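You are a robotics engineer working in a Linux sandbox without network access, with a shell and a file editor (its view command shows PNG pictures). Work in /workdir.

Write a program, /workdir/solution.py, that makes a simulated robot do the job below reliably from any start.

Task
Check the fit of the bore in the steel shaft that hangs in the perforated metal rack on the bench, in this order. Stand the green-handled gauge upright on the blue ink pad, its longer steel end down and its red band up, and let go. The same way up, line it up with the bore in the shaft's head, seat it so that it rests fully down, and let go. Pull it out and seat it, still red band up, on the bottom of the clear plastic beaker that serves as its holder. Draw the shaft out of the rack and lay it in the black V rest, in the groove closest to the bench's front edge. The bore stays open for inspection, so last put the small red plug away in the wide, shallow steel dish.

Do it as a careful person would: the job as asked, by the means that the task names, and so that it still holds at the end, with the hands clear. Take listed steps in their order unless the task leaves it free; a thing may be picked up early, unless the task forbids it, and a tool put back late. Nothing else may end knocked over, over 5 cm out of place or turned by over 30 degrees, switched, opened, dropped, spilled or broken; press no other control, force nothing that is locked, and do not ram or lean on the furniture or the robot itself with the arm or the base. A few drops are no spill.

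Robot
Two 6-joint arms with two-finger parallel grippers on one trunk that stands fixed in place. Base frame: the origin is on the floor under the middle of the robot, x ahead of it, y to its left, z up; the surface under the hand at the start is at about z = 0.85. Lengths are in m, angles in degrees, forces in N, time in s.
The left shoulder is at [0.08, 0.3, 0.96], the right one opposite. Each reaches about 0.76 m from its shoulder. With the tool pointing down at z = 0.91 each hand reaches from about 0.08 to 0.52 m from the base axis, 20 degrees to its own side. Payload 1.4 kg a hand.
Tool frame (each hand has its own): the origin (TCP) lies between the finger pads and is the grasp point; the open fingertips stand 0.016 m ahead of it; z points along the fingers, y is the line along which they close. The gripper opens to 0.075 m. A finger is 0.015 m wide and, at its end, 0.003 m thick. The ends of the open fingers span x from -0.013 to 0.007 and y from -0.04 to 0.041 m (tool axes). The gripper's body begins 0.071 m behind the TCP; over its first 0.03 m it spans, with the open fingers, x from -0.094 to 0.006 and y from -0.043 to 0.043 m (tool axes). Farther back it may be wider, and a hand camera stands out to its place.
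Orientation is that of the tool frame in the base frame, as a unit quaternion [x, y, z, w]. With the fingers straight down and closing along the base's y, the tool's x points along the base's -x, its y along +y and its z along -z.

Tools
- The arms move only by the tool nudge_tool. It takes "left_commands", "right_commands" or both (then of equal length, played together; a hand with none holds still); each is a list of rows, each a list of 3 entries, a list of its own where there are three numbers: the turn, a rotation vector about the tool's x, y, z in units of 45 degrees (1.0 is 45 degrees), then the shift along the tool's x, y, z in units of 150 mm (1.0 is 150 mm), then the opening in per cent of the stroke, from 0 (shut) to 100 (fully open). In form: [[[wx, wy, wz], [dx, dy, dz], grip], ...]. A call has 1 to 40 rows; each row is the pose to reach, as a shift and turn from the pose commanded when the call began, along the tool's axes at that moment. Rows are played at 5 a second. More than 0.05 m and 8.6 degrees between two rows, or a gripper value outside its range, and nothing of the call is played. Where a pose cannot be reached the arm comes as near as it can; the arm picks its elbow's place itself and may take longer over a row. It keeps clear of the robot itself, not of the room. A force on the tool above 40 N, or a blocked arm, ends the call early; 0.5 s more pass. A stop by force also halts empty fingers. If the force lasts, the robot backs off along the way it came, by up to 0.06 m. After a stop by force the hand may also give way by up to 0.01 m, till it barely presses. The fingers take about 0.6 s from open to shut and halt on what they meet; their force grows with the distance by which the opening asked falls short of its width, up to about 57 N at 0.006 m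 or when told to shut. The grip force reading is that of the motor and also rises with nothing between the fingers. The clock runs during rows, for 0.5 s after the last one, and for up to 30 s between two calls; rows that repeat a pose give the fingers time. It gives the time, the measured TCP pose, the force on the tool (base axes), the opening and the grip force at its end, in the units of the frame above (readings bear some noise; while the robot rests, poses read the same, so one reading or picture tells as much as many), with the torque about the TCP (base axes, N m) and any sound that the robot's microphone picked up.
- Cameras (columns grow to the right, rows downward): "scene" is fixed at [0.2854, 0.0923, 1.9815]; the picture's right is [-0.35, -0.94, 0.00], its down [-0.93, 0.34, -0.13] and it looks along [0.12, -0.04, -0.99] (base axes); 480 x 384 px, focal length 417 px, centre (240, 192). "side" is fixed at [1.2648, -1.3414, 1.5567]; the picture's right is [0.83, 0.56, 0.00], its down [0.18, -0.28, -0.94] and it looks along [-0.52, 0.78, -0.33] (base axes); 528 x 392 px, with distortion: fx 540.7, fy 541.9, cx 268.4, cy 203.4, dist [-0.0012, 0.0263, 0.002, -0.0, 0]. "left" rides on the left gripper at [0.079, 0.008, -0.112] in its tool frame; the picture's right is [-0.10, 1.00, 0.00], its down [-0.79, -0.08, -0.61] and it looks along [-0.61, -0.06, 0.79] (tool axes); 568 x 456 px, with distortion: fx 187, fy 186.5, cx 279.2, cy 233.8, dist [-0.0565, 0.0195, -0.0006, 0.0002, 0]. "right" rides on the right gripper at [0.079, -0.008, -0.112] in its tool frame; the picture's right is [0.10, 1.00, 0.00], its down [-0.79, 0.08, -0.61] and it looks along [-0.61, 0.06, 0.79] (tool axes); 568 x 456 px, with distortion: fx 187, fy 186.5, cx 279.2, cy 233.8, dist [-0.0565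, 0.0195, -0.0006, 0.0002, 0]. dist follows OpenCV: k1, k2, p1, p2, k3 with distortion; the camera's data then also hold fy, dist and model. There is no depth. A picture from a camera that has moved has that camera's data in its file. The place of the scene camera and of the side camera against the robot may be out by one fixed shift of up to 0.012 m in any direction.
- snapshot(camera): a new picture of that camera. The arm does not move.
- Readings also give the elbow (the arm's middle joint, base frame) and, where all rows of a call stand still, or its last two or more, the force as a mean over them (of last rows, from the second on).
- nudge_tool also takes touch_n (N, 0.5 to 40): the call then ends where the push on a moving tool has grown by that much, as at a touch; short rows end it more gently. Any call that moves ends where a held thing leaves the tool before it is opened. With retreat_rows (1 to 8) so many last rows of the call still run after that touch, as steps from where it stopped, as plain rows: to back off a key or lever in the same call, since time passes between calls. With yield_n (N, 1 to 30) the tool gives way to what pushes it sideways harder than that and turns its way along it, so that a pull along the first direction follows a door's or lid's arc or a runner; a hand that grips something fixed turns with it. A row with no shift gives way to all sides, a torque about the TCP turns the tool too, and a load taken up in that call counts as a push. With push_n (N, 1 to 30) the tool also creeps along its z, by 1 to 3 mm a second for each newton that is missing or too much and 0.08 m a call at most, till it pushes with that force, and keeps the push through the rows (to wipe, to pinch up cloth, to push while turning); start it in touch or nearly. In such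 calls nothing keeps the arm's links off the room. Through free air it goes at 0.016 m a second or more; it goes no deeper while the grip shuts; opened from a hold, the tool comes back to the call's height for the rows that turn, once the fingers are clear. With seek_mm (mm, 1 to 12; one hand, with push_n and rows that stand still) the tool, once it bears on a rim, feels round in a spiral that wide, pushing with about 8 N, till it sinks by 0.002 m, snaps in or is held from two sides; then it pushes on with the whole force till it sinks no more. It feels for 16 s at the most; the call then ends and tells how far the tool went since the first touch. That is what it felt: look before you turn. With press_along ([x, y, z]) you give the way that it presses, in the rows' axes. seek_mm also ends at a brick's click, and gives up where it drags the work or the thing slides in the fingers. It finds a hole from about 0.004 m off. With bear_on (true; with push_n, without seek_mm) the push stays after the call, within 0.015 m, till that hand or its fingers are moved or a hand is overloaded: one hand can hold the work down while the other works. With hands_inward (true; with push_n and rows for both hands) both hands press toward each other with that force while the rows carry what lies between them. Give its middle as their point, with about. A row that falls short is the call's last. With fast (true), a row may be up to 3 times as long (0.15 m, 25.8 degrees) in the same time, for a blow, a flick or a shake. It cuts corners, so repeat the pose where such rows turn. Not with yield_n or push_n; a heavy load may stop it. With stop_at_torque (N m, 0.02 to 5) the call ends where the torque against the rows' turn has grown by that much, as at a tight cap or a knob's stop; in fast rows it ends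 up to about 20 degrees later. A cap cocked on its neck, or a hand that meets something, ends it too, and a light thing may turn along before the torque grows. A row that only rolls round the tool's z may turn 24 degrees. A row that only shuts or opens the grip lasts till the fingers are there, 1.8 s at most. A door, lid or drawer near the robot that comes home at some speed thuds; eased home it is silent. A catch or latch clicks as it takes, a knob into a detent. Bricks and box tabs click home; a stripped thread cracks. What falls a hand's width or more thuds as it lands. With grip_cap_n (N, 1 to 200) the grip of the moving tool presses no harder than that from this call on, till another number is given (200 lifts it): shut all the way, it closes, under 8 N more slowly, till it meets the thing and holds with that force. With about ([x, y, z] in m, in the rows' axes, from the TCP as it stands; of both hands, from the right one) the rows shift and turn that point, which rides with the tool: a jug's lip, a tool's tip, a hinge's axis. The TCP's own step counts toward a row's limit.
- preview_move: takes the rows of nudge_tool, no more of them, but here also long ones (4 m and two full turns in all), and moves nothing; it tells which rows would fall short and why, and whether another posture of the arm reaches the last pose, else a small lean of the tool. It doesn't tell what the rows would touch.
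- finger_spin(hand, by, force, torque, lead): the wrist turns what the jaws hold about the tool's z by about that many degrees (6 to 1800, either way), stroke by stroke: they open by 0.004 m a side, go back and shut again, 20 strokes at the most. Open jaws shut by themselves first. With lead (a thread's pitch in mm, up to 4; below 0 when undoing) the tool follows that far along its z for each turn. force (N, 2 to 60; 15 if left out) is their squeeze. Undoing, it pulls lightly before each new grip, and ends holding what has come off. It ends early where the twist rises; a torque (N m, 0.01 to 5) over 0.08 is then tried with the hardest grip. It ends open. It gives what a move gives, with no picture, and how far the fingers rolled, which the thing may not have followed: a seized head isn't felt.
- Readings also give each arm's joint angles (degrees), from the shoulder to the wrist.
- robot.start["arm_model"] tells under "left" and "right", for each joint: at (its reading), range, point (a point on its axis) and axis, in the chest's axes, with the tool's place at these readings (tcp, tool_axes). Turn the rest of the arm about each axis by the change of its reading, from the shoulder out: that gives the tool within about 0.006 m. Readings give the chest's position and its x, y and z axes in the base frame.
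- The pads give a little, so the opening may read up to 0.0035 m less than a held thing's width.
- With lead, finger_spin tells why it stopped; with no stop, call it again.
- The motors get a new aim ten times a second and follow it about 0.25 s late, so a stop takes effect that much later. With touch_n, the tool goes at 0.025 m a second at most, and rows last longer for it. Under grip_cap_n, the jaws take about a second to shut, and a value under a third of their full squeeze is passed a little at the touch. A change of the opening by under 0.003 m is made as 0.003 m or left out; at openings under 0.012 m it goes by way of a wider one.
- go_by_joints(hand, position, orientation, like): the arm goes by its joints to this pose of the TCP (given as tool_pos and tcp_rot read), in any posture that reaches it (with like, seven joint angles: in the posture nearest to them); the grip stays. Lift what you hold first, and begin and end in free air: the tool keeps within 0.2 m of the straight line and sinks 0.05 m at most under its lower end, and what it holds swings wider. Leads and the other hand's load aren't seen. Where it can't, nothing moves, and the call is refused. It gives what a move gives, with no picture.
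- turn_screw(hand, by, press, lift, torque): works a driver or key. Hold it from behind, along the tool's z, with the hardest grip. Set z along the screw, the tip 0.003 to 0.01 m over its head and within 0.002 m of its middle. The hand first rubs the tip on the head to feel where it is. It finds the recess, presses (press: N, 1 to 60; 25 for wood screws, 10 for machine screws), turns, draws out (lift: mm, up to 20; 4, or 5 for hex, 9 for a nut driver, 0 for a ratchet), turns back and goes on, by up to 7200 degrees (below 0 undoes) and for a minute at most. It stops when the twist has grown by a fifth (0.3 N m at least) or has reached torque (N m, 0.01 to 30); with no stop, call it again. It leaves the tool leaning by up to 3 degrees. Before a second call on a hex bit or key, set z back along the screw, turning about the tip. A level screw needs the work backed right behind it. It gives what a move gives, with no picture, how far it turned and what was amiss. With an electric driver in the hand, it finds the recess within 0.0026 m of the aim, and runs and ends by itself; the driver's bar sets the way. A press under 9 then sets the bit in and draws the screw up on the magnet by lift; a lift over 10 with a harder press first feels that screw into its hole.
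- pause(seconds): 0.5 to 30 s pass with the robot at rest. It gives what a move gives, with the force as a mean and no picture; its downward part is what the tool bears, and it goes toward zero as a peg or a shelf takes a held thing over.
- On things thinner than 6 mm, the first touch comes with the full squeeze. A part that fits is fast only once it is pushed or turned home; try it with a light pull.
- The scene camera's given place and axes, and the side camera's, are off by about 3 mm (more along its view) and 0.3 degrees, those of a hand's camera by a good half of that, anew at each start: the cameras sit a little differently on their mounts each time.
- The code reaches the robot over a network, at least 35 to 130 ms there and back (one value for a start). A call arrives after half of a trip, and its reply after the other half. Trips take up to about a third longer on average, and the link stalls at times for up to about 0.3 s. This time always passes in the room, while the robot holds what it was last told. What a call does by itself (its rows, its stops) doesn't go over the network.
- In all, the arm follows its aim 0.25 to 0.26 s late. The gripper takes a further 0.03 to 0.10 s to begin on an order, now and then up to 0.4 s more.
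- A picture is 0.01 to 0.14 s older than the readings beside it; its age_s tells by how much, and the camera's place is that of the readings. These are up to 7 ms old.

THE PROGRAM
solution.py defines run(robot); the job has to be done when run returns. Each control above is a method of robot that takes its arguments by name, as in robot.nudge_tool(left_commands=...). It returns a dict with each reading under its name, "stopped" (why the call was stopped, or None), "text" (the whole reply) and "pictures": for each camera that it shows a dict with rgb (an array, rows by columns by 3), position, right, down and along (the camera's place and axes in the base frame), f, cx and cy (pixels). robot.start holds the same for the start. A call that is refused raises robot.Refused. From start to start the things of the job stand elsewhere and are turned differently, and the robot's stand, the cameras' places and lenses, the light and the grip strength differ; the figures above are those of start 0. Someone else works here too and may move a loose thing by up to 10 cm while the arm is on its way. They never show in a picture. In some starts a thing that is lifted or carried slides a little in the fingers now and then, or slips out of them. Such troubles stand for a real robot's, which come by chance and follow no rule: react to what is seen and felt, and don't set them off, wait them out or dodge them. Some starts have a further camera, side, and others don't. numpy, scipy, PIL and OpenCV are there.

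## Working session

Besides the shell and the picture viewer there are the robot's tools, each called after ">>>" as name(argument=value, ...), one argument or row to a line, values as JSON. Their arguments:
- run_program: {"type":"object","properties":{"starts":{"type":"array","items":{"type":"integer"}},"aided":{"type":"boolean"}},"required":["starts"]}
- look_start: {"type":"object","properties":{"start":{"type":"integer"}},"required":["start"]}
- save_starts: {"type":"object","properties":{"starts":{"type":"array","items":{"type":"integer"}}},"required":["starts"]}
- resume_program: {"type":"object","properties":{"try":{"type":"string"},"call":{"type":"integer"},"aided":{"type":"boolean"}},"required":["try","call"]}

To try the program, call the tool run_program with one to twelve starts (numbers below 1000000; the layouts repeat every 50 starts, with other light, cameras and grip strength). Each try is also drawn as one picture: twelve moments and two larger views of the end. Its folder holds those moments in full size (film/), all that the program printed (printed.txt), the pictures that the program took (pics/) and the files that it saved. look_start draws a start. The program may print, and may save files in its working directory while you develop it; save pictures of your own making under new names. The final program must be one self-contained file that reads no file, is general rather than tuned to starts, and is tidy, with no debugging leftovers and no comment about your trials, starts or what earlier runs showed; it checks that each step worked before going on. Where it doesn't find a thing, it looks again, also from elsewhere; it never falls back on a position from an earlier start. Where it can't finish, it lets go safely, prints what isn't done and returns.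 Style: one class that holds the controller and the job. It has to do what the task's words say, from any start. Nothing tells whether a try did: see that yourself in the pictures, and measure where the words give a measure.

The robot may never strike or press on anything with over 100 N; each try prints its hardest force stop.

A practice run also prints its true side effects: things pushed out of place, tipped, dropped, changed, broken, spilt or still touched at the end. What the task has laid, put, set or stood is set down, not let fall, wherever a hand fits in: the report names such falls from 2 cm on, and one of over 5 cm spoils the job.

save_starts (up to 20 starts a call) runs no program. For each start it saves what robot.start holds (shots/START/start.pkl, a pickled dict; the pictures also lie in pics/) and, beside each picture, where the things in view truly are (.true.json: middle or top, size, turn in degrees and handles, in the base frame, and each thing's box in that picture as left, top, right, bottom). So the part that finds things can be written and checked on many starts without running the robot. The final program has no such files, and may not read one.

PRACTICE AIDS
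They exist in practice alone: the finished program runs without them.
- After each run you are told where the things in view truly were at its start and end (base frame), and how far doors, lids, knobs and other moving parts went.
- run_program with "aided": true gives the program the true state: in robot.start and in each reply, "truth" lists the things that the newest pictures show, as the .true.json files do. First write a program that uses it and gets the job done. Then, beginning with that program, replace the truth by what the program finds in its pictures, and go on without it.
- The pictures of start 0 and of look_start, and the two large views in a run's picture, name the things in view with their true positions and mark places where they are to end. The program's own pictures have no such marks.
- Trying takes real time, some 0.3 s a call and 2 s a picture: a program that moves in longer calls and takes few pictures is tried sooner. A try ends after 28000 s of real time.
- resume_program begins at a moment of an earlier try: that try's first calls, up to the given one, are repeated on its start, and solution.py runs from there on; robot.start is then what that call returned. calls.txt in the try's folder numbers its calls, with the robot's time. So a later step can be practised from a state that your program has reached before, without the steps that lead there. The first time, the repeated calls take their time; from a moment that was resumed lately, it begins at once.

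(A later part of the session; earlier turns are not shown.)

```bash
cd /workdir; cat src/a_geometry.py src/b_things.py
```

```text
"""Plug-gauge check of a shaft's bore with a two-armed robot.

The rack's grid of holes serves as the measuring frame: the fixed camera and both arms are
calibrated on it, things are found by fitting their outlines to the pictures, and grips and
paths are chosen by testing reach and clearance.  Poses are 4 x 4 matrices in metres; a
thing's frame has its origin in the middle of its foot and z along its axis.
"""
import heapq
import itertools
from types import SimpleNamespace as Record

import cv2
import numpy as np
from scipy.optimize import least_squares
from scipy.spatial.transform import Rotation

DEG = np.pi / 180
HANDS = {"left": 1, "right": -1}
OTHER = {"left": "right", "right": "left"}

# The arm: link offsets, joint ranges, and how far each joint trails its command.
SHOULDER, UPPER_ARM, FOREARM, WRIST = 0.02, 0.264, (-0.06, 0.0, 0.245), 0.074
TOOL = (0.044, 0.0, 0.1663)
ELBOW_STRAIGHT = np.arctan2(-FOREARM[0], FOREARM[2])
JOINT_LOW = np.array([-110, -70, 22, -88, -88, -118]) * DEG
JOINT_HIGH = np.array([110, 118, 165, 88, 88, 118]) * DEG
JOINT_DRAG = np.array([0.2, 0.55, 0.35, 0.35, 0.2, 0.2]) * DEG
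JOINT_STIFFNESS = np.array([80.0, 80.0, 80.0, 10.0, 10.0, 10.0])
LOAD_DRAG = np.array([0.0, 0.15, 0.18, 0.07, 0.07, 0.07])
LIGHT_LOAD = 5.0
STROKE, EMPTY_GAP = 0.075, 0.004

# An arm's errors: six joint zeros, the shift of its foot, the turn and shift of its camera.
ERROR_MEAN = np.r_[np.array([0, 0.5, 0, 1.5, 0, 0]) * DEG, np.zeros(9)]
ERROR_SPREAD = np.r_[np.array([0.6, 0.6, 0.7, 3, 2.5, 4]) * DEG, 0.012, 0.012, 0.004,
                     [0.15 * DEG] * 3, [0.0015] * 3]
SCENE_SPREAD = np.r_[[0.3 * DEG] * 3, [0.006] * 3]
SPREAD_UNITS = np.r_[[DEG] * 3, [0.001] * 3]
SIGHTING_SPREAD = np.r_[[0.25 * DEG] * 3, [0.001] * 3]

# Where a hand stops to calibrate: reach, height, then swing, yaw, pitch and roll in degrees.
CALIBRATION_STOPS = [(0.52, 1.14, 12, -35, 30, -60), (0.58, 1.12, 0, 0, 20, 0),
                     (0.47, 1.13, -12, 25, 42, 60), (0.32, 1.08, 20, -45, 52, 0)]

# Where a thing may change hands, and what that costs against an awkward grip.
HANDOVER_POINTS = [(0.44, 0.0, 1.1), (0.42, 0.1, 1.08), (0.42, -0.1, 1.08), (0.38, 0.0, 1.04)]
HANDOVER_COST = 2.5

# What the gripper hides from its camera: a finger's corners and the edge of the body.
FINGER_HULL = np.array([(0.009, -0.002, 0.018), (0.009, 0.005, 0.018), (-0.012, -0.002, 0.018),
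                        (0.009, -0.002, -0.075), (0.009, 0.024, -0.075),
                        (-0.09, -0.002, -0.071), (-0.09, 0.024, -0.071)])
BODY_EDGE = (0.006, 0.0, -0.064)

# Balls (x, y, z, radius) that cover a finger, from its inner face outward, and the hand.
FINGER_BALLS = np.array(
    [(x, r * 0.7, z, r) for z, r, xs in [(0.0135, 0.0025, (0.004, -0.007)),
                                         (0.000, 0.004, (0.003, -0.011)),
                                         (-0.016, 0.006, (0.001, -0.021)),
                                         (-0.036, 0.009, (-0.002, -0.020, -0.038)),
                                         (-0.062, 0.016, (-0.008, -0.036, -0.064))] for x in xs])
HAND_BALLS = np.array(
    [(x, y, -0.084, 0.018) for x in (-0.012, -0.044, -0.077) for y in (-0.03, 0.03)]
    + [(-0.044, 0, -0.118, 0.036), (-0.044, 0, -0.166, 0.04), (0.086, 0, -0.123, 0.022)]
    + [(x, 0, -0.127, 0.011) for x in (0.01, 0.032, 0.054)])


def shift(offset):
    """Poses that shift by the given vectors."""
    offset = np.asarray(offset, float)
    pose = np.tile(np.eye(4), offset.shape[:-1] + (1, 1))
    pose[..., :3, 3] = offset
    return pose


def turn(axis, angle):
    """Poses that turn about the axis "x", "y" or "z"."""
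    angle = np.asarray(angle, float)
    i, j = {"x": (1, 2), "y": (2, 0), "z": (0, 1)}[axis]
    pose = np.tile(np.eye(4), angle.shape + (1, 1))
    pose[..., i, i] = pose[..., j, j] = np.cos(angle)
    pose[..., j, i] = np.sin(angle)
    pose[..., i, j] = -np.sin(angle)
    return pose


def twist(six):
    """Poses from a rotation vector followed by a shift."""
    six = np.asarray(six, float)
    pose = shift(six[..., 3:])
    turns = Rotation.from_rotvec(six[..., :3].reshape(-1, 3)).as_matrix()
    pose[..., :3, :3] = turns.reshape(six.shape[:-1] + (3, 3))
    return pose


def untwist(pose):
    """The rotation vectors and shifts of poses."""
    turns = Rotation.from_matrix(pose[..., :3, :3].reshape(-1, 3, 3)).as_rotvec()
    return np.concatenate([turns.reshape(pose.shape[:-2] + (3,)), pose[..., :3, 3]], -1)


def inverse(pose):
    return np.linalg.inv(pose)


def place(pose):
    return pose[..., :3, 3]


def axis_of(pose):
    return pose[..., :3, 2]


def carry(pose, points):
    """Points (..., n, 3) given in the frames of poses (..., 4, 4), in the outer frame."""
    return points @ np.swapaxes(pose[..., :3, :3], -1, -2) + pose[..., None, :3, 3]


def length(vector):
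    return np.linalg.norm(vector, axis=-1)


def lift(height):
    return shift(np.multiply.outer(height, [0, 0, 1.0]))


def aim(point, yaw, pitch, roll=0.0):
    """A tool pose: pitch counts downward from level, and at roll 0 the camera hangs below."""
    return shift(point) @ turn("z", yaw) @ turn("y", np.pi / 2 + pitch) @ turn("z", roll)


def between(first, last, count):
    """Poses along the straight way from first to last, without the first."""
    return first @ twist(np.outer(np.arange(1, count + 1) / count, untwist(inverse(first) @ last)))


def combinations(*ranges):
    return [grid.ravel() for grid in np.meshgrid(*ranges, indexing="ij")]


def links(joints):
    """The frames of the six joints and of the tool, from the arm's foot."""
    frames = [turn("z", joints[..., 0])]
    offsets = [(SHOULDER, 0, 0), (0, 0, UPPER_ARM), FOREARM, (0, 0, WRIST), (0, 0, 0)]
    for index, (offset, axis) in enumerate(zip(offsets, "yyyxz"), 1):
        frames.append(frames[-1] @ shift(offset) @ turn(axis, joints[..., index]))
    return frames + [frames[-1] @ shift(TOOL)]


def solve_joints(pose):
    """The joint angles for tool poses from the arm's foot; out of reach, the elbow overextends."""
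    wrist = place(pose) - pose[..., :3, :3] @ TOOL
    swing = np.arctan2(wrist[..., 1], wrist[..., 0])
    rest = turn("z", -swing) @ pose
    dip = np.arctan2(-rest[..., 2, 2], rest[..., 0, 2]) + np.pi / 2
    out = np.hypot(wrist[..., 0], wrist[..., 1]) - SHOULDER - WRIST * np.sin(dip)
    up = wrist[..., 2] - WRIST * np.cos(dip)
    fore = length(FOREARM)
    cosine = (out ** 2 + up ** 2 - UPPER_ARM ** 2 - fore ** 2) / (2 * UPPER_ARM * fore)
    bend = np.arccos(np.clip(cosine, -1, 1))
    lean = np.arctan2(out, up) - np.arctan2(fore * np.sin(bend), UPPER_ARM + fore * np.cos(bend))
    elbow = ELBOW_STRAIGHT + bend - np.sqrt(2 * np.maximum(cosine - 1, 0))
    return np.stack([swing, lean, elbow, dip - lean - elbow,
                     -np.arcsin(np.clip(rest[..., 1, 2], -1, 1)),
                     np.arctan2(rest[..., 1, 0], rest[..., 1, 1])], -1)


def within_range(joints):
    """Joint angles kept to their ranges; the elbow may be asked to stretch a little farther."""
    return np.clip(joints, JOINT_LOW - 6 * DEG * (np.arange(6) == 2), JOINT_HIGH)


def slack(joints):
    """How far joints stay inside their ranges; near full reach, a degree stands for 2 mm."""
    bend, least = joints[..., 2] - ELBOW_STRAIGHT, JOINT_LOW[2] - ELBOW_STRAIGHT
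    room = np.minimum(joints - JOINT_LOW, JOINT_HIGH - joints)
    room[..., 2] = np.minimum(0.56 * (bend * np.abs(bend) - least ** 2), JOINT_HIGH[2] - joints[..., 2])
    return room.min(-1)


def arm_balls(joints, gap, load=None):
    """Centres and radii of the balls that cover an arm, and its load if it has one."""
    frames = links(joints)
    finger = FINGER_BALLS + np.multiply.outer(gap, [[0, 0.5, 0, 0]])
    parts = [(frames[1], [(0, 0, z, 0.045) for z in (0.13, 0.2, UPPER_ARM)]),
             (frames[2], [(FOREARM[0], 0, z, 0.038) for z in (0.05, 0.115, 0.18)]),
             (frames[3], [(0, 0, 0, 0.042), (-0.06, 0, WRIST, 0.04), (-0.05, 0, 0.03, 0.03)]),
             (frames[6], HAND_BALLS)] + ([] if load is None else [(frames[6], load)])
    parts = [(frame, np.asarray(balls)) for frame, balls in parts]
    centres = [carry(frame, balls[..., :3]) for frame, balls
               in parts + [(frames[6], finger), (frames[6], finger * [1, -1, 1, 1])]]
    radii = [balls[:, 3] for _, balls in parts] + 2 * [FINGER_BALLS[:, 3]]
    return np.concatenate(centres, -2), np.concatenate(radii)


def box(low, high):
    """An obstacle: a box square to the base."""
    low, high = np.array(low), np.array(high)
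    return Record(inward=shift(-(low + high) / 2), half=(high - low) / 2, ring=None)


def tube(pose, radius, bottom, top, hollow=None):
    """An obstacle: a cylinder about the z of a pose, hollow out to the given radius."""
    ring = 0.0 if hollow is None else (radius + hollow) / 2
    return Record(inward=inverse(pose @ lift((bottom + top) / 2)), ring=ring,
                  half=np.array([radius - ring, (top - bottom) / 2]))


def distance_to(solid, points):
    """Signed distances of points from an obstacle."""
    local = carry(solid.inward, points.reshape(-1, 3)).T
    if solid.ring is not None:
        local = np.stack([np.hypot(local[0], local[1]) - solid.ring, local[2]])
    beyond = np.abs(local) - solid.half[:, None]
    outside = np.sqrt((np.maximum(beyond, 0) ** 2).sum(0))
    return (outside + np.minimum(beyond.max(0), 0)).reshape(points.shape[:-1])


def apart(points, centres, radii):
    """The distances of points from the nearest of some balls."""
    squares = ((points ** 2).sum(-1)[..., None] + (centres ** 2).sum(-1)[..., None, :]
               - 2 * points @ np.swapaxes(centres, -1, -2))
    return (np.sqrt(np.maximum(squares, 0)) - radii).min(-1)


# The bench and the rack.
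BENCH, RACK_SHELF, RACK_TOP = 0.85, 0.8803, 0.990
RACK_GRID, HOLE_PITCH, RACK_MARGIN = (4, 6), (0.084, 0.0794), np.array([0.0557, 0.0596, 0.0])
HOLE_RADIUS, SLOT_HALF = 0.02175, 0.0136

# Round things, section by section: (bottom, top, radius at the bottom, radius at the top).
SHAPES = {
    "gauge": [(0.0, 0.0015, 0.012, 0.0137), (0.0015, 0.029, 0.0137, 0.0137),
              (0.029, 0.039, 0.0055, 0.0055), (0.039, 0.116, 0.0098, 0.0098),
              (0.116, 0.1235, 0.0065, 0.0065), (0.1235, 0.137, 0.0137, 0.0137)],
    "shaft": [(0.0, 0.027, 0.005, 0.005), (0.027, 0.050, 0.012, 0.012),
              (0.050, 0.082, 0.009, 0.009), (0.082, 0.125, 0.016, 0.016),
              (0.125, 0.132, 0.0195, 0.0195), (0.132, 0.137, 0.0235, 0.0235),
              (0.137, 0.177, 0.0215, 0.0215), (0.177, 0.1795, 0.0215, 0.0195)],
    "plug": [(0.0, 0.017, 0.013, 0.013), (0.017, 0.020, 0.017, 0.017),
             (0.020, 0.034, 0.006, 0.006)],
    "beaker": [(0.001, 0.084, 0.027, 0.032)],
    "dish": [(0.0, 0.040, 0.066, 0.0725)],
}

# How things can rest on a level surface, about the point under their middle.
POSTURES = {"gauge": [lift(0.0137) @ turn("y", -90 * DEG) @ lift(-0.0685),
                      turn("y", 180 * DEG) @ lift(-0.137), np.eye(4)],
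            "shaft": [lift(0.0188) @ turn("y", -83.7 * DEG) @ lift(-0.09)],
            "plug": [lift(0.0166) @ turn("y", -77 * DEG) @ lift(-0.017), np.eye(4)]}
BORE_MOUTH = [(0.177, 0.014), (0.1795, 0.016)]
PAD_SIZE, PAD_TOP = (0.106, 0.067), 0.014

# The V rest, from the middle of its front groove: each row's y, and its height over the bench.
REST_ROWS, BLOCK_THICKNESS = ((0.054, 0.043), (-0.063, 0.030)), 0.022
GROOVE_PITCH, GROOVE_DEPTH = 0.06, 0.022

# How things look: which sections have which kind of edges, and spots (x, y, z, weight) that
# have a shade or, with a weight below zero, lack it.
OUTLINES = {"gauge": {"green": [3], "all": [0, 1, 2, 5]}, "shaft": {"all": range(8)},
            "plug": {"red": range(3)}, "beaker": {"faint": [0]}, "dish": {"all": [0]}}
SPOTS = {
    "gauge": {"green": [(0, 0, z, 2) for z in (0.05, 0.064, 0.078, 0.092, 0.106)],
              "red": [(0, 0, 0.120, 4)]},
    "plug": {"red": [(x, y, 0.016, 2) for x in (-0.007, 0.007) for y in (-0.007, 0.007)]},
    "pad": {"blue": [(x, y, PAD_TOP, 2) for x in (-0.038, 0, 0.038) for y in (-0.02, 0.02)]
            + [(x, y, PAD_TOP, -2) for x, y in ((0.07, 0), (-0.07, 0), (0, 0.05), (0, -0.05))]},
    "rest": {"dark": [(x, y, z, w) for x in np.arange(-0.015, 0.14, 0.03) for y, z, w in
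                      [(y, height / 2, 2) for y, height in REST_ROWS] + [(-0.004, 0.004, -1)]]},
}

# Where things may be held: the place along the axis, the width there, and a cost.
HOLDS = {"gauge": [(0.055, 0.018, 0.3), (0.07, 0.018, 0.0), (0.085, 0.018, 0.0),
                   (0.1, 0.018, 0.3), (0.1305, 0.0274, 0.6)],
         "shaft": [(0.096, 0.032, 0.4), (0.103, 0.032, 0.2), (0.11, 0.032, 0.0),
                   (0.157, 0.043, 0.5), (0.164, 0.043, 0.7)],
         "plug": [(0.0185, 0.034, 0.0), (0.029, 0.012, 1.5)]}
BACK_OFF = 0.055

# What things weigh in newtons, and where along their axis.
WEIGHTS = {"gauge": (2.6, 0.06), "shaft": (9.0, 0.117), "plug": (0.0, 0.015)}

# How well a thing's model has to fit for the thing to count as seen.
CERTAINTY = {"pad": 0.35, "beaker": 0.27, "dish": 0.3, "rest": 0.3, "shaft": 0.24, "gauge": 0.3,
             "plug": 0.4}
WORK_AREA = np.array([(0.3, -0.65), (0.8, 0.55)])

# Where things rest: what bears them, their pose on it, how far they may be off it, how far
# they rise to come clear, and how much wider than the thing the fingers open there.
SEATS = {
    "bench": Record(bearer=None, rise=0.04, spare=0.034),
    "pad": Record(bearer="pad", pose=lift(PAD_TOP), room=0.022, rise=0.03, spare=0.04),
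    "bore": Record(bearer="shaft", pose=lift(0.141), room=0.01, rise=0.052, spare=0.04),
    "beaker": Record(bearer="beaker", pose=lift(0.004), room=0.022, rise=0.096, spare=0.04),
    "rest": Record(bearer="rest", pose=shift([0, 0.094, 0.0385]) @ turn("x", np.pi / 2),
                   room=0.02, rise=0.045, spare=0.016),
    "dish": Record(bearer="dish", pose=lift(0.014), room=0.06, rise=0.045, spare=0.02),
}
STEPS = [("gauge", "pad", "stand the gauge on the ink pad"),
         ("gauge", "bore", "seat the gauge in the shaft's bore"),
         ("gauge", "beaker", "seat the gauge in the beaker"),
         ("shaft", "rest", "lay the shaft in the V rest's front groove"),
         ("plug", "dish", "put the plug in the dish")]
ROUNDS = 12


def middle_of(name, pose):
    """A frame square to the base in the middle of a thing."""
    return shift(place(pose @ lift(SHAPES[name][-1][1] / 2 if name in SHAPES else 0)))


def solids_of(name, pose):
    """The obstacles that stand for a thing."""
    if name == "pad":
        tin = box((-0.056, -0.037, 0), (0.056, 0.037, PAD_TOP + 0.002))
        tin.inward = tin.inward @ inverse(pose)
        return [tin]
    if name == "rest":
        low, high = place(pose) - [0.03, 0.011, 0], place(pose) + [0.15, 0.011, 0]
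        return [box(low + [-0.004, -0.09, 0], high + [0, 0.07, 0.004])] + [
            box(low + [0, y, 0], high + [0, y, height]) for y, height in REST_ROWS]
    return [tube(pose, max(radii), bottom, top, min(radii) - 0.003 if len(SHAPES[name]) == 1
                 else None) for bottom, top, *radii in SHAPES[name]]


def balls_of(name, pose):
    """Balls (x, y, z, radius) that cover a thing."""
    balls = np.array([(0, 0, z, radius + 0.002) for bottom, top, radius, _ in SHAPES[name]
                      for z in np.linspace(bottom, top, 3 + int((top - bottom) / 0.02))[1:-1]])
    return np.c_[carry(pose, balls[:, :3]), balls[:, 3]]


def grips_of(name):
    """Tool poses in a thing's frame at which the fingers meet just the section that they hold."""
    index, lean, short = combinations(range(len(HOLDS[name])), np.arange(-30, 211, 10) * DEG,
                                      (-0.004, 0.0, 0.004, 0.008))
    height, width, cost = np.array(HOLDS[name])[index].T
    poses = (lift(height) @ aim([0, 0, 0], 0, lean) @ shift([0.003, 0, 0]) @ lift(-short))
    good = np.ones(len(poses), bool)
    for bottom, top, radius, _ in SHAPES[name]:
        across, along = combinations(np.linspace(-1, 1, 7), np.linspace(bottom, top, 12))
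        chord = np.sqrt(np.maximum(radius ** 2 - width ** 2 / 4, 0))
        points = np.stack(np.broadcast_arrays(np.outer(chord, across), 0, along), -1)
        x, _, z = np.moveaxis(carry(inverse(poses), points), -1, 0)
        on_finger = (z < 0.019) & (x < 0.01) & (x > np.minimum(z, 0) - 0.018)
        good &= ~(on_finger.any(1) & (radius > width / 2 + 0.0015))
    cost = cost + (np.maximum(short, 0) / 0.008) ** 2 + 0.1 * (short >= 0)
    return Record(poses=poses[good], width=width[good], cost=cost[good], height=height[good],
                  lean=lean[good])


def site_at(kind, pose):
    """A place where a thing rests, with the thing's poses on the way out."""
    seat = SEATS[kind]
    return Record(kind=kind, bearer=seat.bearer, spare=seat.spare, cost=0,
                  path=lift(np.linspace(0, seat.rise, 3)) @ pose)


def air_site(name, point):
    """A place where a thing is held upright in free air."""
    return Record(kind="air", bearer=None, spare=0.04, cost=0,
                  path=(shift(point) @ lift(-SHAPES[name][-1][1] / 2))[None])


def rack_sites(pose, shoulder):
    """Ways to draw the shaft from the rack: up, then leaning more or less toward a shoulder."""
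    hole = np.r_[place(pose)[:2], RACK_TOP]
    toward = shift(hole) @ turn("z", np.arctan2(*(shoulder - hole)[1::-1]))
    rises, shares = np.array([0, 0.03, 0.06, 0.09, 0.12, 0.148]), np.array([0, 0, 0.5, 1, 1, 1])
    return [Record(kind="rack", bearer=None, spare=0.04, cost=(lean / 20) ** 2,
                   path=toward @ turn("y", shares * lean * DEG) @ lift(rises) @ inverse(toward)
                   @ pose) for lean in (0, 10, 18, 26)]
```

```bash
cd /workdir; cat src/d_motion.py src/e_survey.py
```

```text
class Setback(Exception):
    """A step went wrong; the job looks at the bench again and takes it up afresh."""


class BoreCheck:
    """The controller of both arms, and the job."""

    def __init__(self, robot):
        self.robot = robot
        self.readings = robot.start
        self.random = np.random.default_rng(0)
        self.holes = None
        self.scene_fix = np.eye(4)
        self.things = {}
        self.seats = {}
        self.unseen = set()
        self.done = set()
        self.arms = {}
        chest = np.array(robot.start["chest position"])
        for hand, side in HANDS.items():
            self.arms[hand] = Record(
                foot=shift(chest + [0.06, 0.3 * side, 0]), error=ERROR_MEAN.copy(), sightings=[],
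                bias=np.zeros(6), drag=np.zeros(6), weight=0.0, centre=np.eye(4), opening=STROKE,
                load=None, way_out=None)
            self.adopt_pose(hand)

    # Where the arms are.

    def read_pose(self, hand):
        """The tool's pose as the motors tell it."""
        pose = shift(self.readings[hand + "_tool_pos"])
        pose[:3, :3] = Rotation.from_quat(self.readings[hand + "_tcp_rot"]).as_matrix()
        return pose

    def read_joints(self, hand):
        return solve_joints(inverse(self.arms[hand].foot) @ self.read_pose(hand))

    def pose_at(self, hand, joints, error=None):
        """The tool's true pose at these joint readings."""
        error = self.arms[hand].error if error is None else error
        return shift(error[6:9]) @ self.arms[hand].foot @ links(joints + error[:6])[-1]

    def tool(self, hand):
        return self.pose_at(hand, self.read_joints(hand))

    def joints_for(self, hand, pose):
        """The joint readings at which the tool truly has this pose."""
        arm = self.arms[hand]
        return solve_joints(inverse(shift(arm.error[6:9]) @ arm.foot) @ pose) - arm.error[:6]

    def gap(self, hand):
        return self.readings[hand + "_finger_gap"]

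    # Moving.

    def command_for(self, hand, joints, bias, drag, weight):
        """The poses to ask for, so that the soft joints come to rest at these angles.

        The drag tells, from -1 to 1, which way each joint has turned last.
        """
        frames = links(joints)
        axes = np.stack([frame[..., :3, k] for frame, k in zip(frames, (2, 1, 1, 1, 0, 2))], -2)
        centre = place(frames[-1] @ self.arms[hand].centre)
        levers = np.stack([centre - place(frame) for frame in frames[:6]], -2)
        sag = np.cross(axes, levers)[..., 2] * np.asarray(weight)[..., None] / JOINT_STIFFNESS
        lead = bias + sag + drag * (JOINT_DRAG + LOAD_DRAG * np.abs(sag))
        return self.arms[hand].foot @ links(within_range(joints + lead))[-1]

    def adopt_pose(self, hand):
        """Takes the arm's present pose as its aim."""
        arm = self.arms[hand]
        arm.aim, arm.bias, arm.drag = self.read_joints(hand), np.zeros(6), np.zeros(6)
        arm.command = self.command_for(hand, arm.aim, arm.bias, arm.drag, arm.weight)

    def call(self, control, **arguments):
        """Works one of the robot's controls; a refusal or an early stop is a setback."""
        try:
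            reply = getattr(self.robot, control)(**arguments)
        except self.robot.Refused as refusal:
            raise Setback(f"{control} was refused: {refusal}") from None
        if "left_tool_pos" in reply:
            self.readings = reply
        if reply.get("stopped") or any("out of reach" in key for key in reply):
            raise Setback(f"a move ended early: {reply.get('stopped') or 'out of reach'}")
        for hand, arm in self.arms.items():
            if arm.load and self.gap(hand) < EMPTY_GAP:
                raise Setback(f"the {arm.load.name} has left the {hand} hand")
        return reply

    def hop(self, hand, command):
        """Commands one pose outright."""
        self.arms[hand].command = command
        self.call("go_by_joints", hand=hand, position=place(command).tolist(),
                  orientation=Rotation.from_matrix(command[:3, :3]).as_quat().tolist(),
                  like=list(self.readings[hand + "_joint angles"]))

    def nudge(self, plans):
        """Commands rows of poses, and the fingers' opening, for one hand or both."""
        commands = {}
        for hand, poses in plans.items():
            arm = self.arms[hand]
            commands[hand + "_commands"] = [
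                [(row[:3] / (45 * DEG)).tolist(), (row[3:] / 0.15).tolist(),
                 float(100 * arm.opening / STROKE)]
                for row in untwist(inverse(arm.command) @ poses)]
            arm.command = poses[-1]
        self.call("nudge_tool", **commands)

    def move(self, paths, weights=None, hops=False):
        """Plays rows of joint angles, while the weight that each hand bears changes evenly.

        Rows of nudge_tool take a heavy load's sag for a blocked arm, so such a load hops.
        """
        count, plans = max(map(len, paths.values())), {}
        for hand, path in paths.items():
            arm = self.arms[hand]
            if slack(np.array(path)).min() < -3 * DEG:
                raise Setback(f"the {hand} arm can't reach")
            path = within_range(np.vstack([path] + [path[-1]] * (count - len(path))))
            biases, drags = [], []
            for step in np.diff(np.vstack([arm.aim, path]), axis=0):
                arm.drag = np.clip(arm.drag + step / (0.25 * DEG), -1, 1)
                arm.bias = arm.bias * np.exp(-np.abs(step) / (15 * DEG))
                biases.append(arm.bias)
                drags.append(arm.drag)
            loads = np.linspace(arm.weight, (weights or {}).get(hand, arm.weight), count + 1)
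            plans[hand] = self.command_for(hand, path, np.array(biases), np.array(drags), loads[1:])
            arm.aim, arm.weight, hops = path[-1], loads[-1], hops or loads[-1] > LIGHT_LOAD
        if hops:
            for row, hand in itertools.product(range(count), plans):
                self.hop(hand, plans[hand][row])
        else:
            for first in range(0, count, 40):
                self.nudge({hand: poses[first:first + 40] for hand, poses in plans.items()})

    def pace(self, hand, path, speed):
        """Rows along a way of joint angles, eased at both ends, at a speed in m/s at most."""
        path = np.vstack([self.arms[hand].aim, path])
        marks = np.linspace(0, len(path) - 1, 12 * len(path) - 11)
        path = np.column_stack([np.interp(marks, range(len(path)), column) for column in path.T])
        poses = links(path)[-1]
        steps = untwist(inverse(poses[:-1]) @ poses[1:])
        turning = np.maximum(length(steps[:, :3]), np.abs(np.diff(path, axis=0)).max(1))
        rows = np.r_[0, np.cumsum(np.maximum(length(steps[:, 3:]) / (speed / 5),
                                             turning / min(5.5 * DEG, speed * 0.9)) + 1e-9)]
        count = int(np.ceil(rows[-1])) + (2 if rows[-1] > 2 else 0)
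        ease = np.minimum(1, np.minimum(np.arange(1, count + 1), np.arange(count, 0, -1)) / 3)
        marks = np.cumsum(ease) / ease.sum() * rows[-1]
        return np.column_stack([np.interp(marks, rows, column) for column in path.T])

    def glide(self, hand, poses, speed=0.05):
        """Takes the tool through one or more poses on straight lines."""
        poses = [self.pose_at(hand, self.arms[hand].aim), *np.reshape(poses, (-1, 4, 4))]
        path = self.joints_for(hand, np.vstack([between(first, last, 8)
                                                for first, last in zip(poses, poses[1:])]))
        self.move({hand: self.pace(hand, path, speed)})

    def bear(self, weights, rows=5):
        """Lets hands take up or give up weight, in newtons, where they are."""
        self.move({hand: [self.arms[hand].aim] * rows for hand in weights}, weights)

    def miss(self, hand):
        """How far the tool rests from where it was sent."""
        return place(self.tool(hand)) - place(self.pose_at(hand, self.arms[hand].aim))

    def settle(self, hand, across=0.0015, height=0.004, tries=6):
        """Corrects the command in free air until the tool rests where it was sent."""
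        arm = self.arms[hand]
        for _ in range(tries):
            miss, joints = self.miss(hand), self.read_joints(hand)
            if length(miss[:2]) < across and abs(miss[2]) < height:
                return
            goal, arm.aim = arm.aim, joints
            arm.bias = arm.bias + 0.6 * np.clip(goal - joints, -2 * DEG, 2 * DEG)
            self.move({hand: [goal] * (1 if arm.weight > LIGHT_LOAD else 2)})

    def open_to(self, hand, opening):
        """Sets the fingers' opening and gives them time."""
        self.arms[hand].opening = opening
        self.nudge({hand: np.array([self.arms[hand].command] * 3)})

    # Keeping clear.

    def obstacles(self, ignore=()):
        """The furniture, and the things that no hand holds."""
        solids = [box((-1, -2, 0), (2, 2, BENCH)), box((-1, -0.15, 0), (0.13, 0.15, 3)),
                  box((-1, -0.5, 0), (0.13, 0.5, 0.92))]
        if self.holes is None:
            return solids + [box((0.5, -2, 0), (2, 2, 1.05))]
        (front, right, _), (back, left, _) = self.holes.min(0), self.holes.max(0)
        solids += [box((front - 0.057, right - 0.06, 0), (back + 0.06, left + 0.06, RACK_TOP)),
                   box((front - 0.057, right - 0.085, 0), (back, right, BENCH + 0.012)),
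                   box((front - 0.075, left + 0.07, 0), (2, 2, 0.96)),
                   box((front + 0.02, left + 0.09, 0), (2, 2, 1.5)),
                   box((front + 0.18, -2, 0), (2, right, 1.0))]
        held = [arm.load.name for arm in self.arms.values() if arm.load]
        for name, pose in self.things.items():
            if name not in held and name not in ignore:
                solids += solids_of(name, pose)
        return solids

    def balls(self, hand, joints, gap, load=None):
        arm = self.arms[hand]
        if load:
            load = balls_of(load.name, inverse(load.grip))
        centres, radii = arm_balls(joints + arm.error[:6], gap, load)
        return centres + place(arm.foot) + arm.error[6:9], radii

    def clearance(self, hand, joints, gap, solids, load=None, other=True):
        """The room that an arm has at each set of joint angles; the fingertips need less."""
        centres, radii = self.balls(hand, joints, gap, load)
        room = np.min([distance_to(solid, centres) for solid in solids], 0)
        if other:
            arm = self.arms[OTHER[hand]]
            others, sizes = self.balls(OTHER[hand], self.read_joints(OTHER[hand]),
                                       self.gap(OTHER[hand]), arm.load if other == "laden" else None)
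            room = np.minimum(room, apart(centres, others, sizes))
        return ((room - radii) / np.clip(radii / 0.009, 0.3, 1)).min(-1)

    def route(self, hand, goal):
        """Joint angles that lead round all obstacles to the goal."""
        arm, solids = self.arms[hand], self.obstacles()

        def room(joints):
            return self.clearance(hand, joints, self.gap(hand), solids, arm.load, "laden")

        ends = np.array([arm.aim, goal])
        at_ends = room(ends) - 0.003

        def free(joints):
            allowed = at_ends + 0.06 * np.abs(joints[:, None] - ends).max(-1)
            return room(joints) > np.minimum(allowed.min(1), 0.025)

        for scatter in (0.2, 0.35, 0.5):
            share = np.clip(self.random.uniform(-0.3, 1.3, (120, 1)), 0, 1)
            nodes = ends[0] + share * (ends[1] - ends[0]) + scatter * self.random.random((120, 1)) \
                * (self.random.standard_normal((120, 6)) * 0.7 + [0, -1, -0.7, 0.7, 0, 0])
            nodes = nodes[slack(nodes) > 0]
            nodes = np.vstack([ends, nodes[free(nodes)]])
            spans = length((nodes[:, None] - nodes) * [1, 1, 0.8, 0.5, 0.4, 0.25])
            queue, reached = [(0.0, 0.0, (0,))], set()
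            while queue:
                _, cost, path = heapq.heappop(queue)
                if path[-1] in reached:
                    continue
                if len(path) > 1:
                    first, last = nodes[list(path[-2:])]
                    count = 2 + int(np.abs(last - first).max() / (1.5 * DEG))
                    if not free(np.linspace(first, last, count)).all():
                        continue
                if path[-1] == 1:
                    return nodes[list(path[1:])]
                reached.add(path[-1])
                for node in set(range(len(nodes))) - reached:
                    further = cost + spans[path[-1], node] + 0.05
                    heapq.heappush(queue, (further + spans[node, 1], further, path + (node,)))
        raise Setback(f"the {hand} arm has no free way")

    def travel(self, hand, pose):
        """Takes the tool to a pose by a free way."""
        speed = 0.1 if self.arms[hand].load else 0.16
        self.move({hand: self.pace(hand, self.route(hand, self.joints_for(hand, pose)), speed)})

    def park(self, hand):
        side = HANDS[hand]
        pose = aim([0.28, 0.56 * side, 1.15], 50 * DEG * side, 45 * DEG)
        if length(place(self.tool(hand)) - place(pose)) > 0.04:
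            self.travel(hand, pose)

    # Looking.

    def look(self, camera):
        """A new picture, with the camera's true pose as far as it is known."""
        view = new_view(self.call("snapshot", camera=camera)["pictures"][camera])
        view.camera = camera
        if camera in HANDS:
            view.joints = self.read_joints(camera)
            view.mount = inverse(self.arms[camera].foot @ links(view.joints)[-1]) @ view.pose
            view.pose = self.arms[camera].mount = view.mount
            for side in (1, -1):
                finger = (FINGER_HULL + [0, self.gap(camera) / 2, 0]) * [1, side, 1]
                cv2.fillConvexPoly(view.free, cv2.convexHull(
                    project(view, finger).astype(np.int32)), 0)
            view.free[int(project(view, np.array(BODY_EDGE))[1]):] = 0
            view.pose = self.camera_pose(view, self.arms[camera].error)
        else:
            view.pose = self.scene_fix @ view.pose
        for hand in set(HANDS) - {camera}:
            centres, radii = self.balls(hand, self.read_joints(hand), self.gap(hand))
            depths = np.maximum((centres - place(view.pose)) @ axis_of(view.pose), 0.03)
            for pixel, size in zip(project(view, centres), radii / depths * view.focal[0]):
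                cv2.circle(view.free, (int(pixel[0]), int(pixel[1])), int(1.15 * size + 2), 0, -1)
        for hand, arm in self.arms.items():
            if arm.load:
                self.things[arm.load.name] = self.tool(hand) @ inverse(arm.load.grip)
        return view

    def camera_pose(self, view, error):
        return self.pose_at(view.camera, view.joints, error) @ view.mount @ twist(error[9:])

    def sight(self, view):
        """Fixes a hand's view on the rack's holes and calibrates that arm with it."""
        arm = self.arms[view.camera]
        spread = np.r_[[DEG] * 3, [0.004] * 3] * (3.0, 1.5, 0.7)[min(len(arm.sightings), 2)]
        pivot = place(self.pose_at(view.camera, view.joints))
        pose, quality = sight_rack(view, self.holes, pivot, spread)
        if quality < 0.3:
            return False
        view.pose = pose
        arm.sightings.append(Record(camera=view.camera, joints=view.joints, mount=view.mount,
                                    pose=pose))

        def misses(error):
            return np.concatenate(
                [untwist(inverse(seen.pose) @ self.camera_pose(seen, error)) / SIGHTING_SPREAD
                 for seen in arm.sightings] + [(error - ERROR_MEAN) / ERROR_SPREAD])
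        arm.error = least_squares(misses, arm.error, x_scale=ERROR_SPREAD, loss="soft_l1",
                                  f_scale=2).x
        return True

    def wake(self):
        """Raises both hands and swings them aside."""
        self.move({hand: self.pace(hand, self.joints_for(
            hand, lift(np.linspace(0.01, 0.08, 8)) @ self.tool(hand)), 0.1) for hand in HANDS})
        for waypoint in ([0.36, 0.3, 1.1, 0], [0.28, 0.56, 1.15, 50 * DEG]):
            self.move({hand: self.pace(hand, [self.joints_for(hand, aim(
                np.multiply(waypoint[:3], [1, side, 1]), waypoint[3] * side, 45 * DEG))], 0.16)
                for hand, side in HANDS.items()})

    def fix_frame(self):
        """Finds the rack and calibrates the fixed camera on it."""
        view = self.look("scene")
        holes, _ = find_rack(view)
        pose, quality = sight_rack(view, holes, place(view.pose), SCENE_SPREAD)
        if quality < 0.2:
            raise Setback("the rack isn't seen")
        self.holes, self.scene_fix = holes, pose @ inverse(view.pose)

    def tour(self, hand):
        """Shows a hand's camera the bench and the rack from several sides, new ones each time."""
        side, arm = HANDS[hand], self.arms[hand]
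        foot = place(arm.foot)
        bearing = np.arctan2(*(self.holes[:6].mean(0) + [0.08, 0, 0] - foot)[1::-1])
        scatter = np.array([0, 0, 10, 12, 0, 0]) * bool(arm.sightings)
        views, arm.opening = [], STROKE
        for stop in CALIBRATION_STOPS:
            reach, height, swing, yaw, pitch, roll = stop + scatter * self.random.uniform(-1, 1, 6)
            swing = bearing + side * swing * DEG
            point = [foot[0] + reach * np.cos(swing), foot[1] + reach * np.sin(swing), height]
            pose = aim(point, swing + side * yaw * DEG, pitch * DEG, side * roll * DEG)
            joints = self.joints_for(hand, pose)
            if slack(joints) > 0 and self.clearance(hand, joints, STROKE, self.obstacles(),
                                                    other="laden") > 0.02:
                self.travel(hand, pose)
                self.move({hand: [arm.aim]})
                views.append(self.look(hand))
                self.sight(views[-1])
        self.park(hand)
        return views

    # Finding things.

    def model_of(self, name):
        """A thing's model, without what the rack and the other things hide of it."""
        low, high = self.holes.min(0) - RACK_MARGIN, self.holes.max(0) + RACK_MARGIN
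        screens = [box((low[0], low[1], 0), high)]
        for other, pose in self.things.items():
            if other not in (name, "beaker", "pad", "rest"):
                screens += solids_of(other, pose)
        return thing_model(name, screens)

    def track(self, name, views, spread, pivot=None):
        """Corrects a thing's pose within a spread (turns, then shifts); False if it isn't there."""
        pose = self.things[name]
        pivot = middle_of(name, pose) if pivot is None else pivot
        pose, quality = fit(self.model_of(name), views, pose, pivot,
                            np.multiply(spread, SPREAD_UNITS))
        if quality > CERTAINTY[name]:
            self.things[name] = pose
        return quality > CERTAINTY[name]

    def target(self, kind):
        return site_at(kind, self.things[SEATS[kind].bearer] @ SEATS[kind].pose)

    def seats_for(self, name):
        return [kind for thing, kind, _ in STEPS
                if thing == name and SEATS[kind].bearer in self.things]

    def seat_of(self, name):
        """The kind of place where a thing rests, as its pose tells."""
        pose = self.things[name]
        for kind in self.seats_for(name):
            seat = self.target(kind).path[0]
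            offset = place(pose) - place(seat)
            level = abs(offset[2]) < 0.008 and axis_of(pose) @ axis_of(seat) > np.cos(16 * DEG)
            if length(offset[:2]) < SEATS[kind].room and (level or kind == "dish"):
                return kind
        return "rack" if name == "shaft" and pose[2, 2] > 0.9 else "bench"

    def guesses(self, name, views):
        """Lists of poses that a thing may have, with a spread; the likelier ones come first."""
        turning = 10 * (name in ("gauge", "pad"))
        if name in self.things:
            lying = abs(self.things[name][2, 2]) < 0.5
            yield [self.things[name]], (0, 0, 3 * (lying or name == "pad"), 3, 3, 0)
        if name == "shaft":
            poses, model = shift(self.holes - [0, 0, SHAPES[name][5][0]]), self.model_of(name)
            merits = [agreement(terms_of(model, views, pose), pose[None], 1.5, 4.0)[0]
                      for pose in poses]
            yield poses[np.argsort(merits)[-2:]], (0, 0, 0, 1, 1, 0)
        else:
            posture = POSTURES["gauge"][0] if name == "gauge" else np.eye(4)
            yield scour(name, views, posture, BENCH), (0, 0, turning, 4, 4, 0)
        for kind in self.seats_for(name):
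            yield self.target(kind).path[:1], (4, 4, 0, 5, 5, 2)
        for level in (BENCH + 0.004, RACK_TOP):
            for posture in POSTURES.get(name, ()):
                yield scour(name, views, posture, level, 3), (4, 4, 10, 5, 5, 4)

    def locate(self, name, views):
        """Searches the pictures for a thing; False if it isn't there."""
        model, best, found = self.model_of(name), CERTAINTY[name], None
        for poses, spread in self.guesses(name, views):
            for guess in poses:
                pose, quality = fit(model, views, guess, middle_of(name, guess),
                                    np.multiply(spread, SPREAD_UNITS))
                if quality > best:
                    best, found = quality + 0.02, pose
            if best > 1.4 * CERTAINTY[name]:
                break
        if found is not None:
            self.things[name] = found
        return found is not None

    def survey(self):
        """Looks the bench over and finds the things; a step whose work is undone is open again."""
        if self.holes is None:
            self.fix_frame()
        views = [self.look("scene")]
        for hand, arm in self.arms.items():
            if not arm.load:
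                views += self.tour(hand)
        self.unseen = set()
        for name in CERTAINTY:
            if self.holder(name):
                continue
            if not self.locate(name, views):
                self.unseen.add(name)
            elif self.seat_of(name) != self.seats.get(name):
                self.done.discard(self.seats.get(name))
                self.seats[name] = self.seat_of(name)

    def anchor(self, view, name):
        """Corrects a view's pose so that it shows a thing just where that is known to be."""
        pose = self.things[name]
        if not self.track(name, [view], (0.1, 0.1, 0, 4, 4, 3)):
            return False
        view.pose = pose @ inverse(self.things[name]) @ view.pose
        self.things[name] = pose
        return True

    def watch(self, hand, point, dips, along):
        """Takes an empty hand to where its camera looks down on a point, best along a line."""
        yaw, dip, far, roll, aside = combinations(
            np.arange(-150, 151, 10) * DEG, np.multiply(dips, DEG), (0.12, 0.15, 0.19, 0.24),
            np.arange(-180, 1, 30) * DEG, (-32 * DEG, -18 * DEG))
        cameras = aim(point, yaw, dip, roll) @ lift(-far) @ turn("x", aside)
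        poses = cameras @ inverse(self.arms[hand].mount)
        joints = self.joints_for(hand, poses)
        merit = np.abs(axis_of(aim(point, yaw, 0)) @ along) / length(along) - 2 * far
        order = np.argsort(-merit)
        order = order[slack(joints[order]) > 4 * DEG]
        room = self.clearance(hand, joints[order], self.gap(hand), self.obstacles(), other="laden")
        if (room > 0.035).any():
            self.travel(hand, poses[order[room > 0.035][0]])
            self.move({hand: [self.arms[hand].aim]})
```

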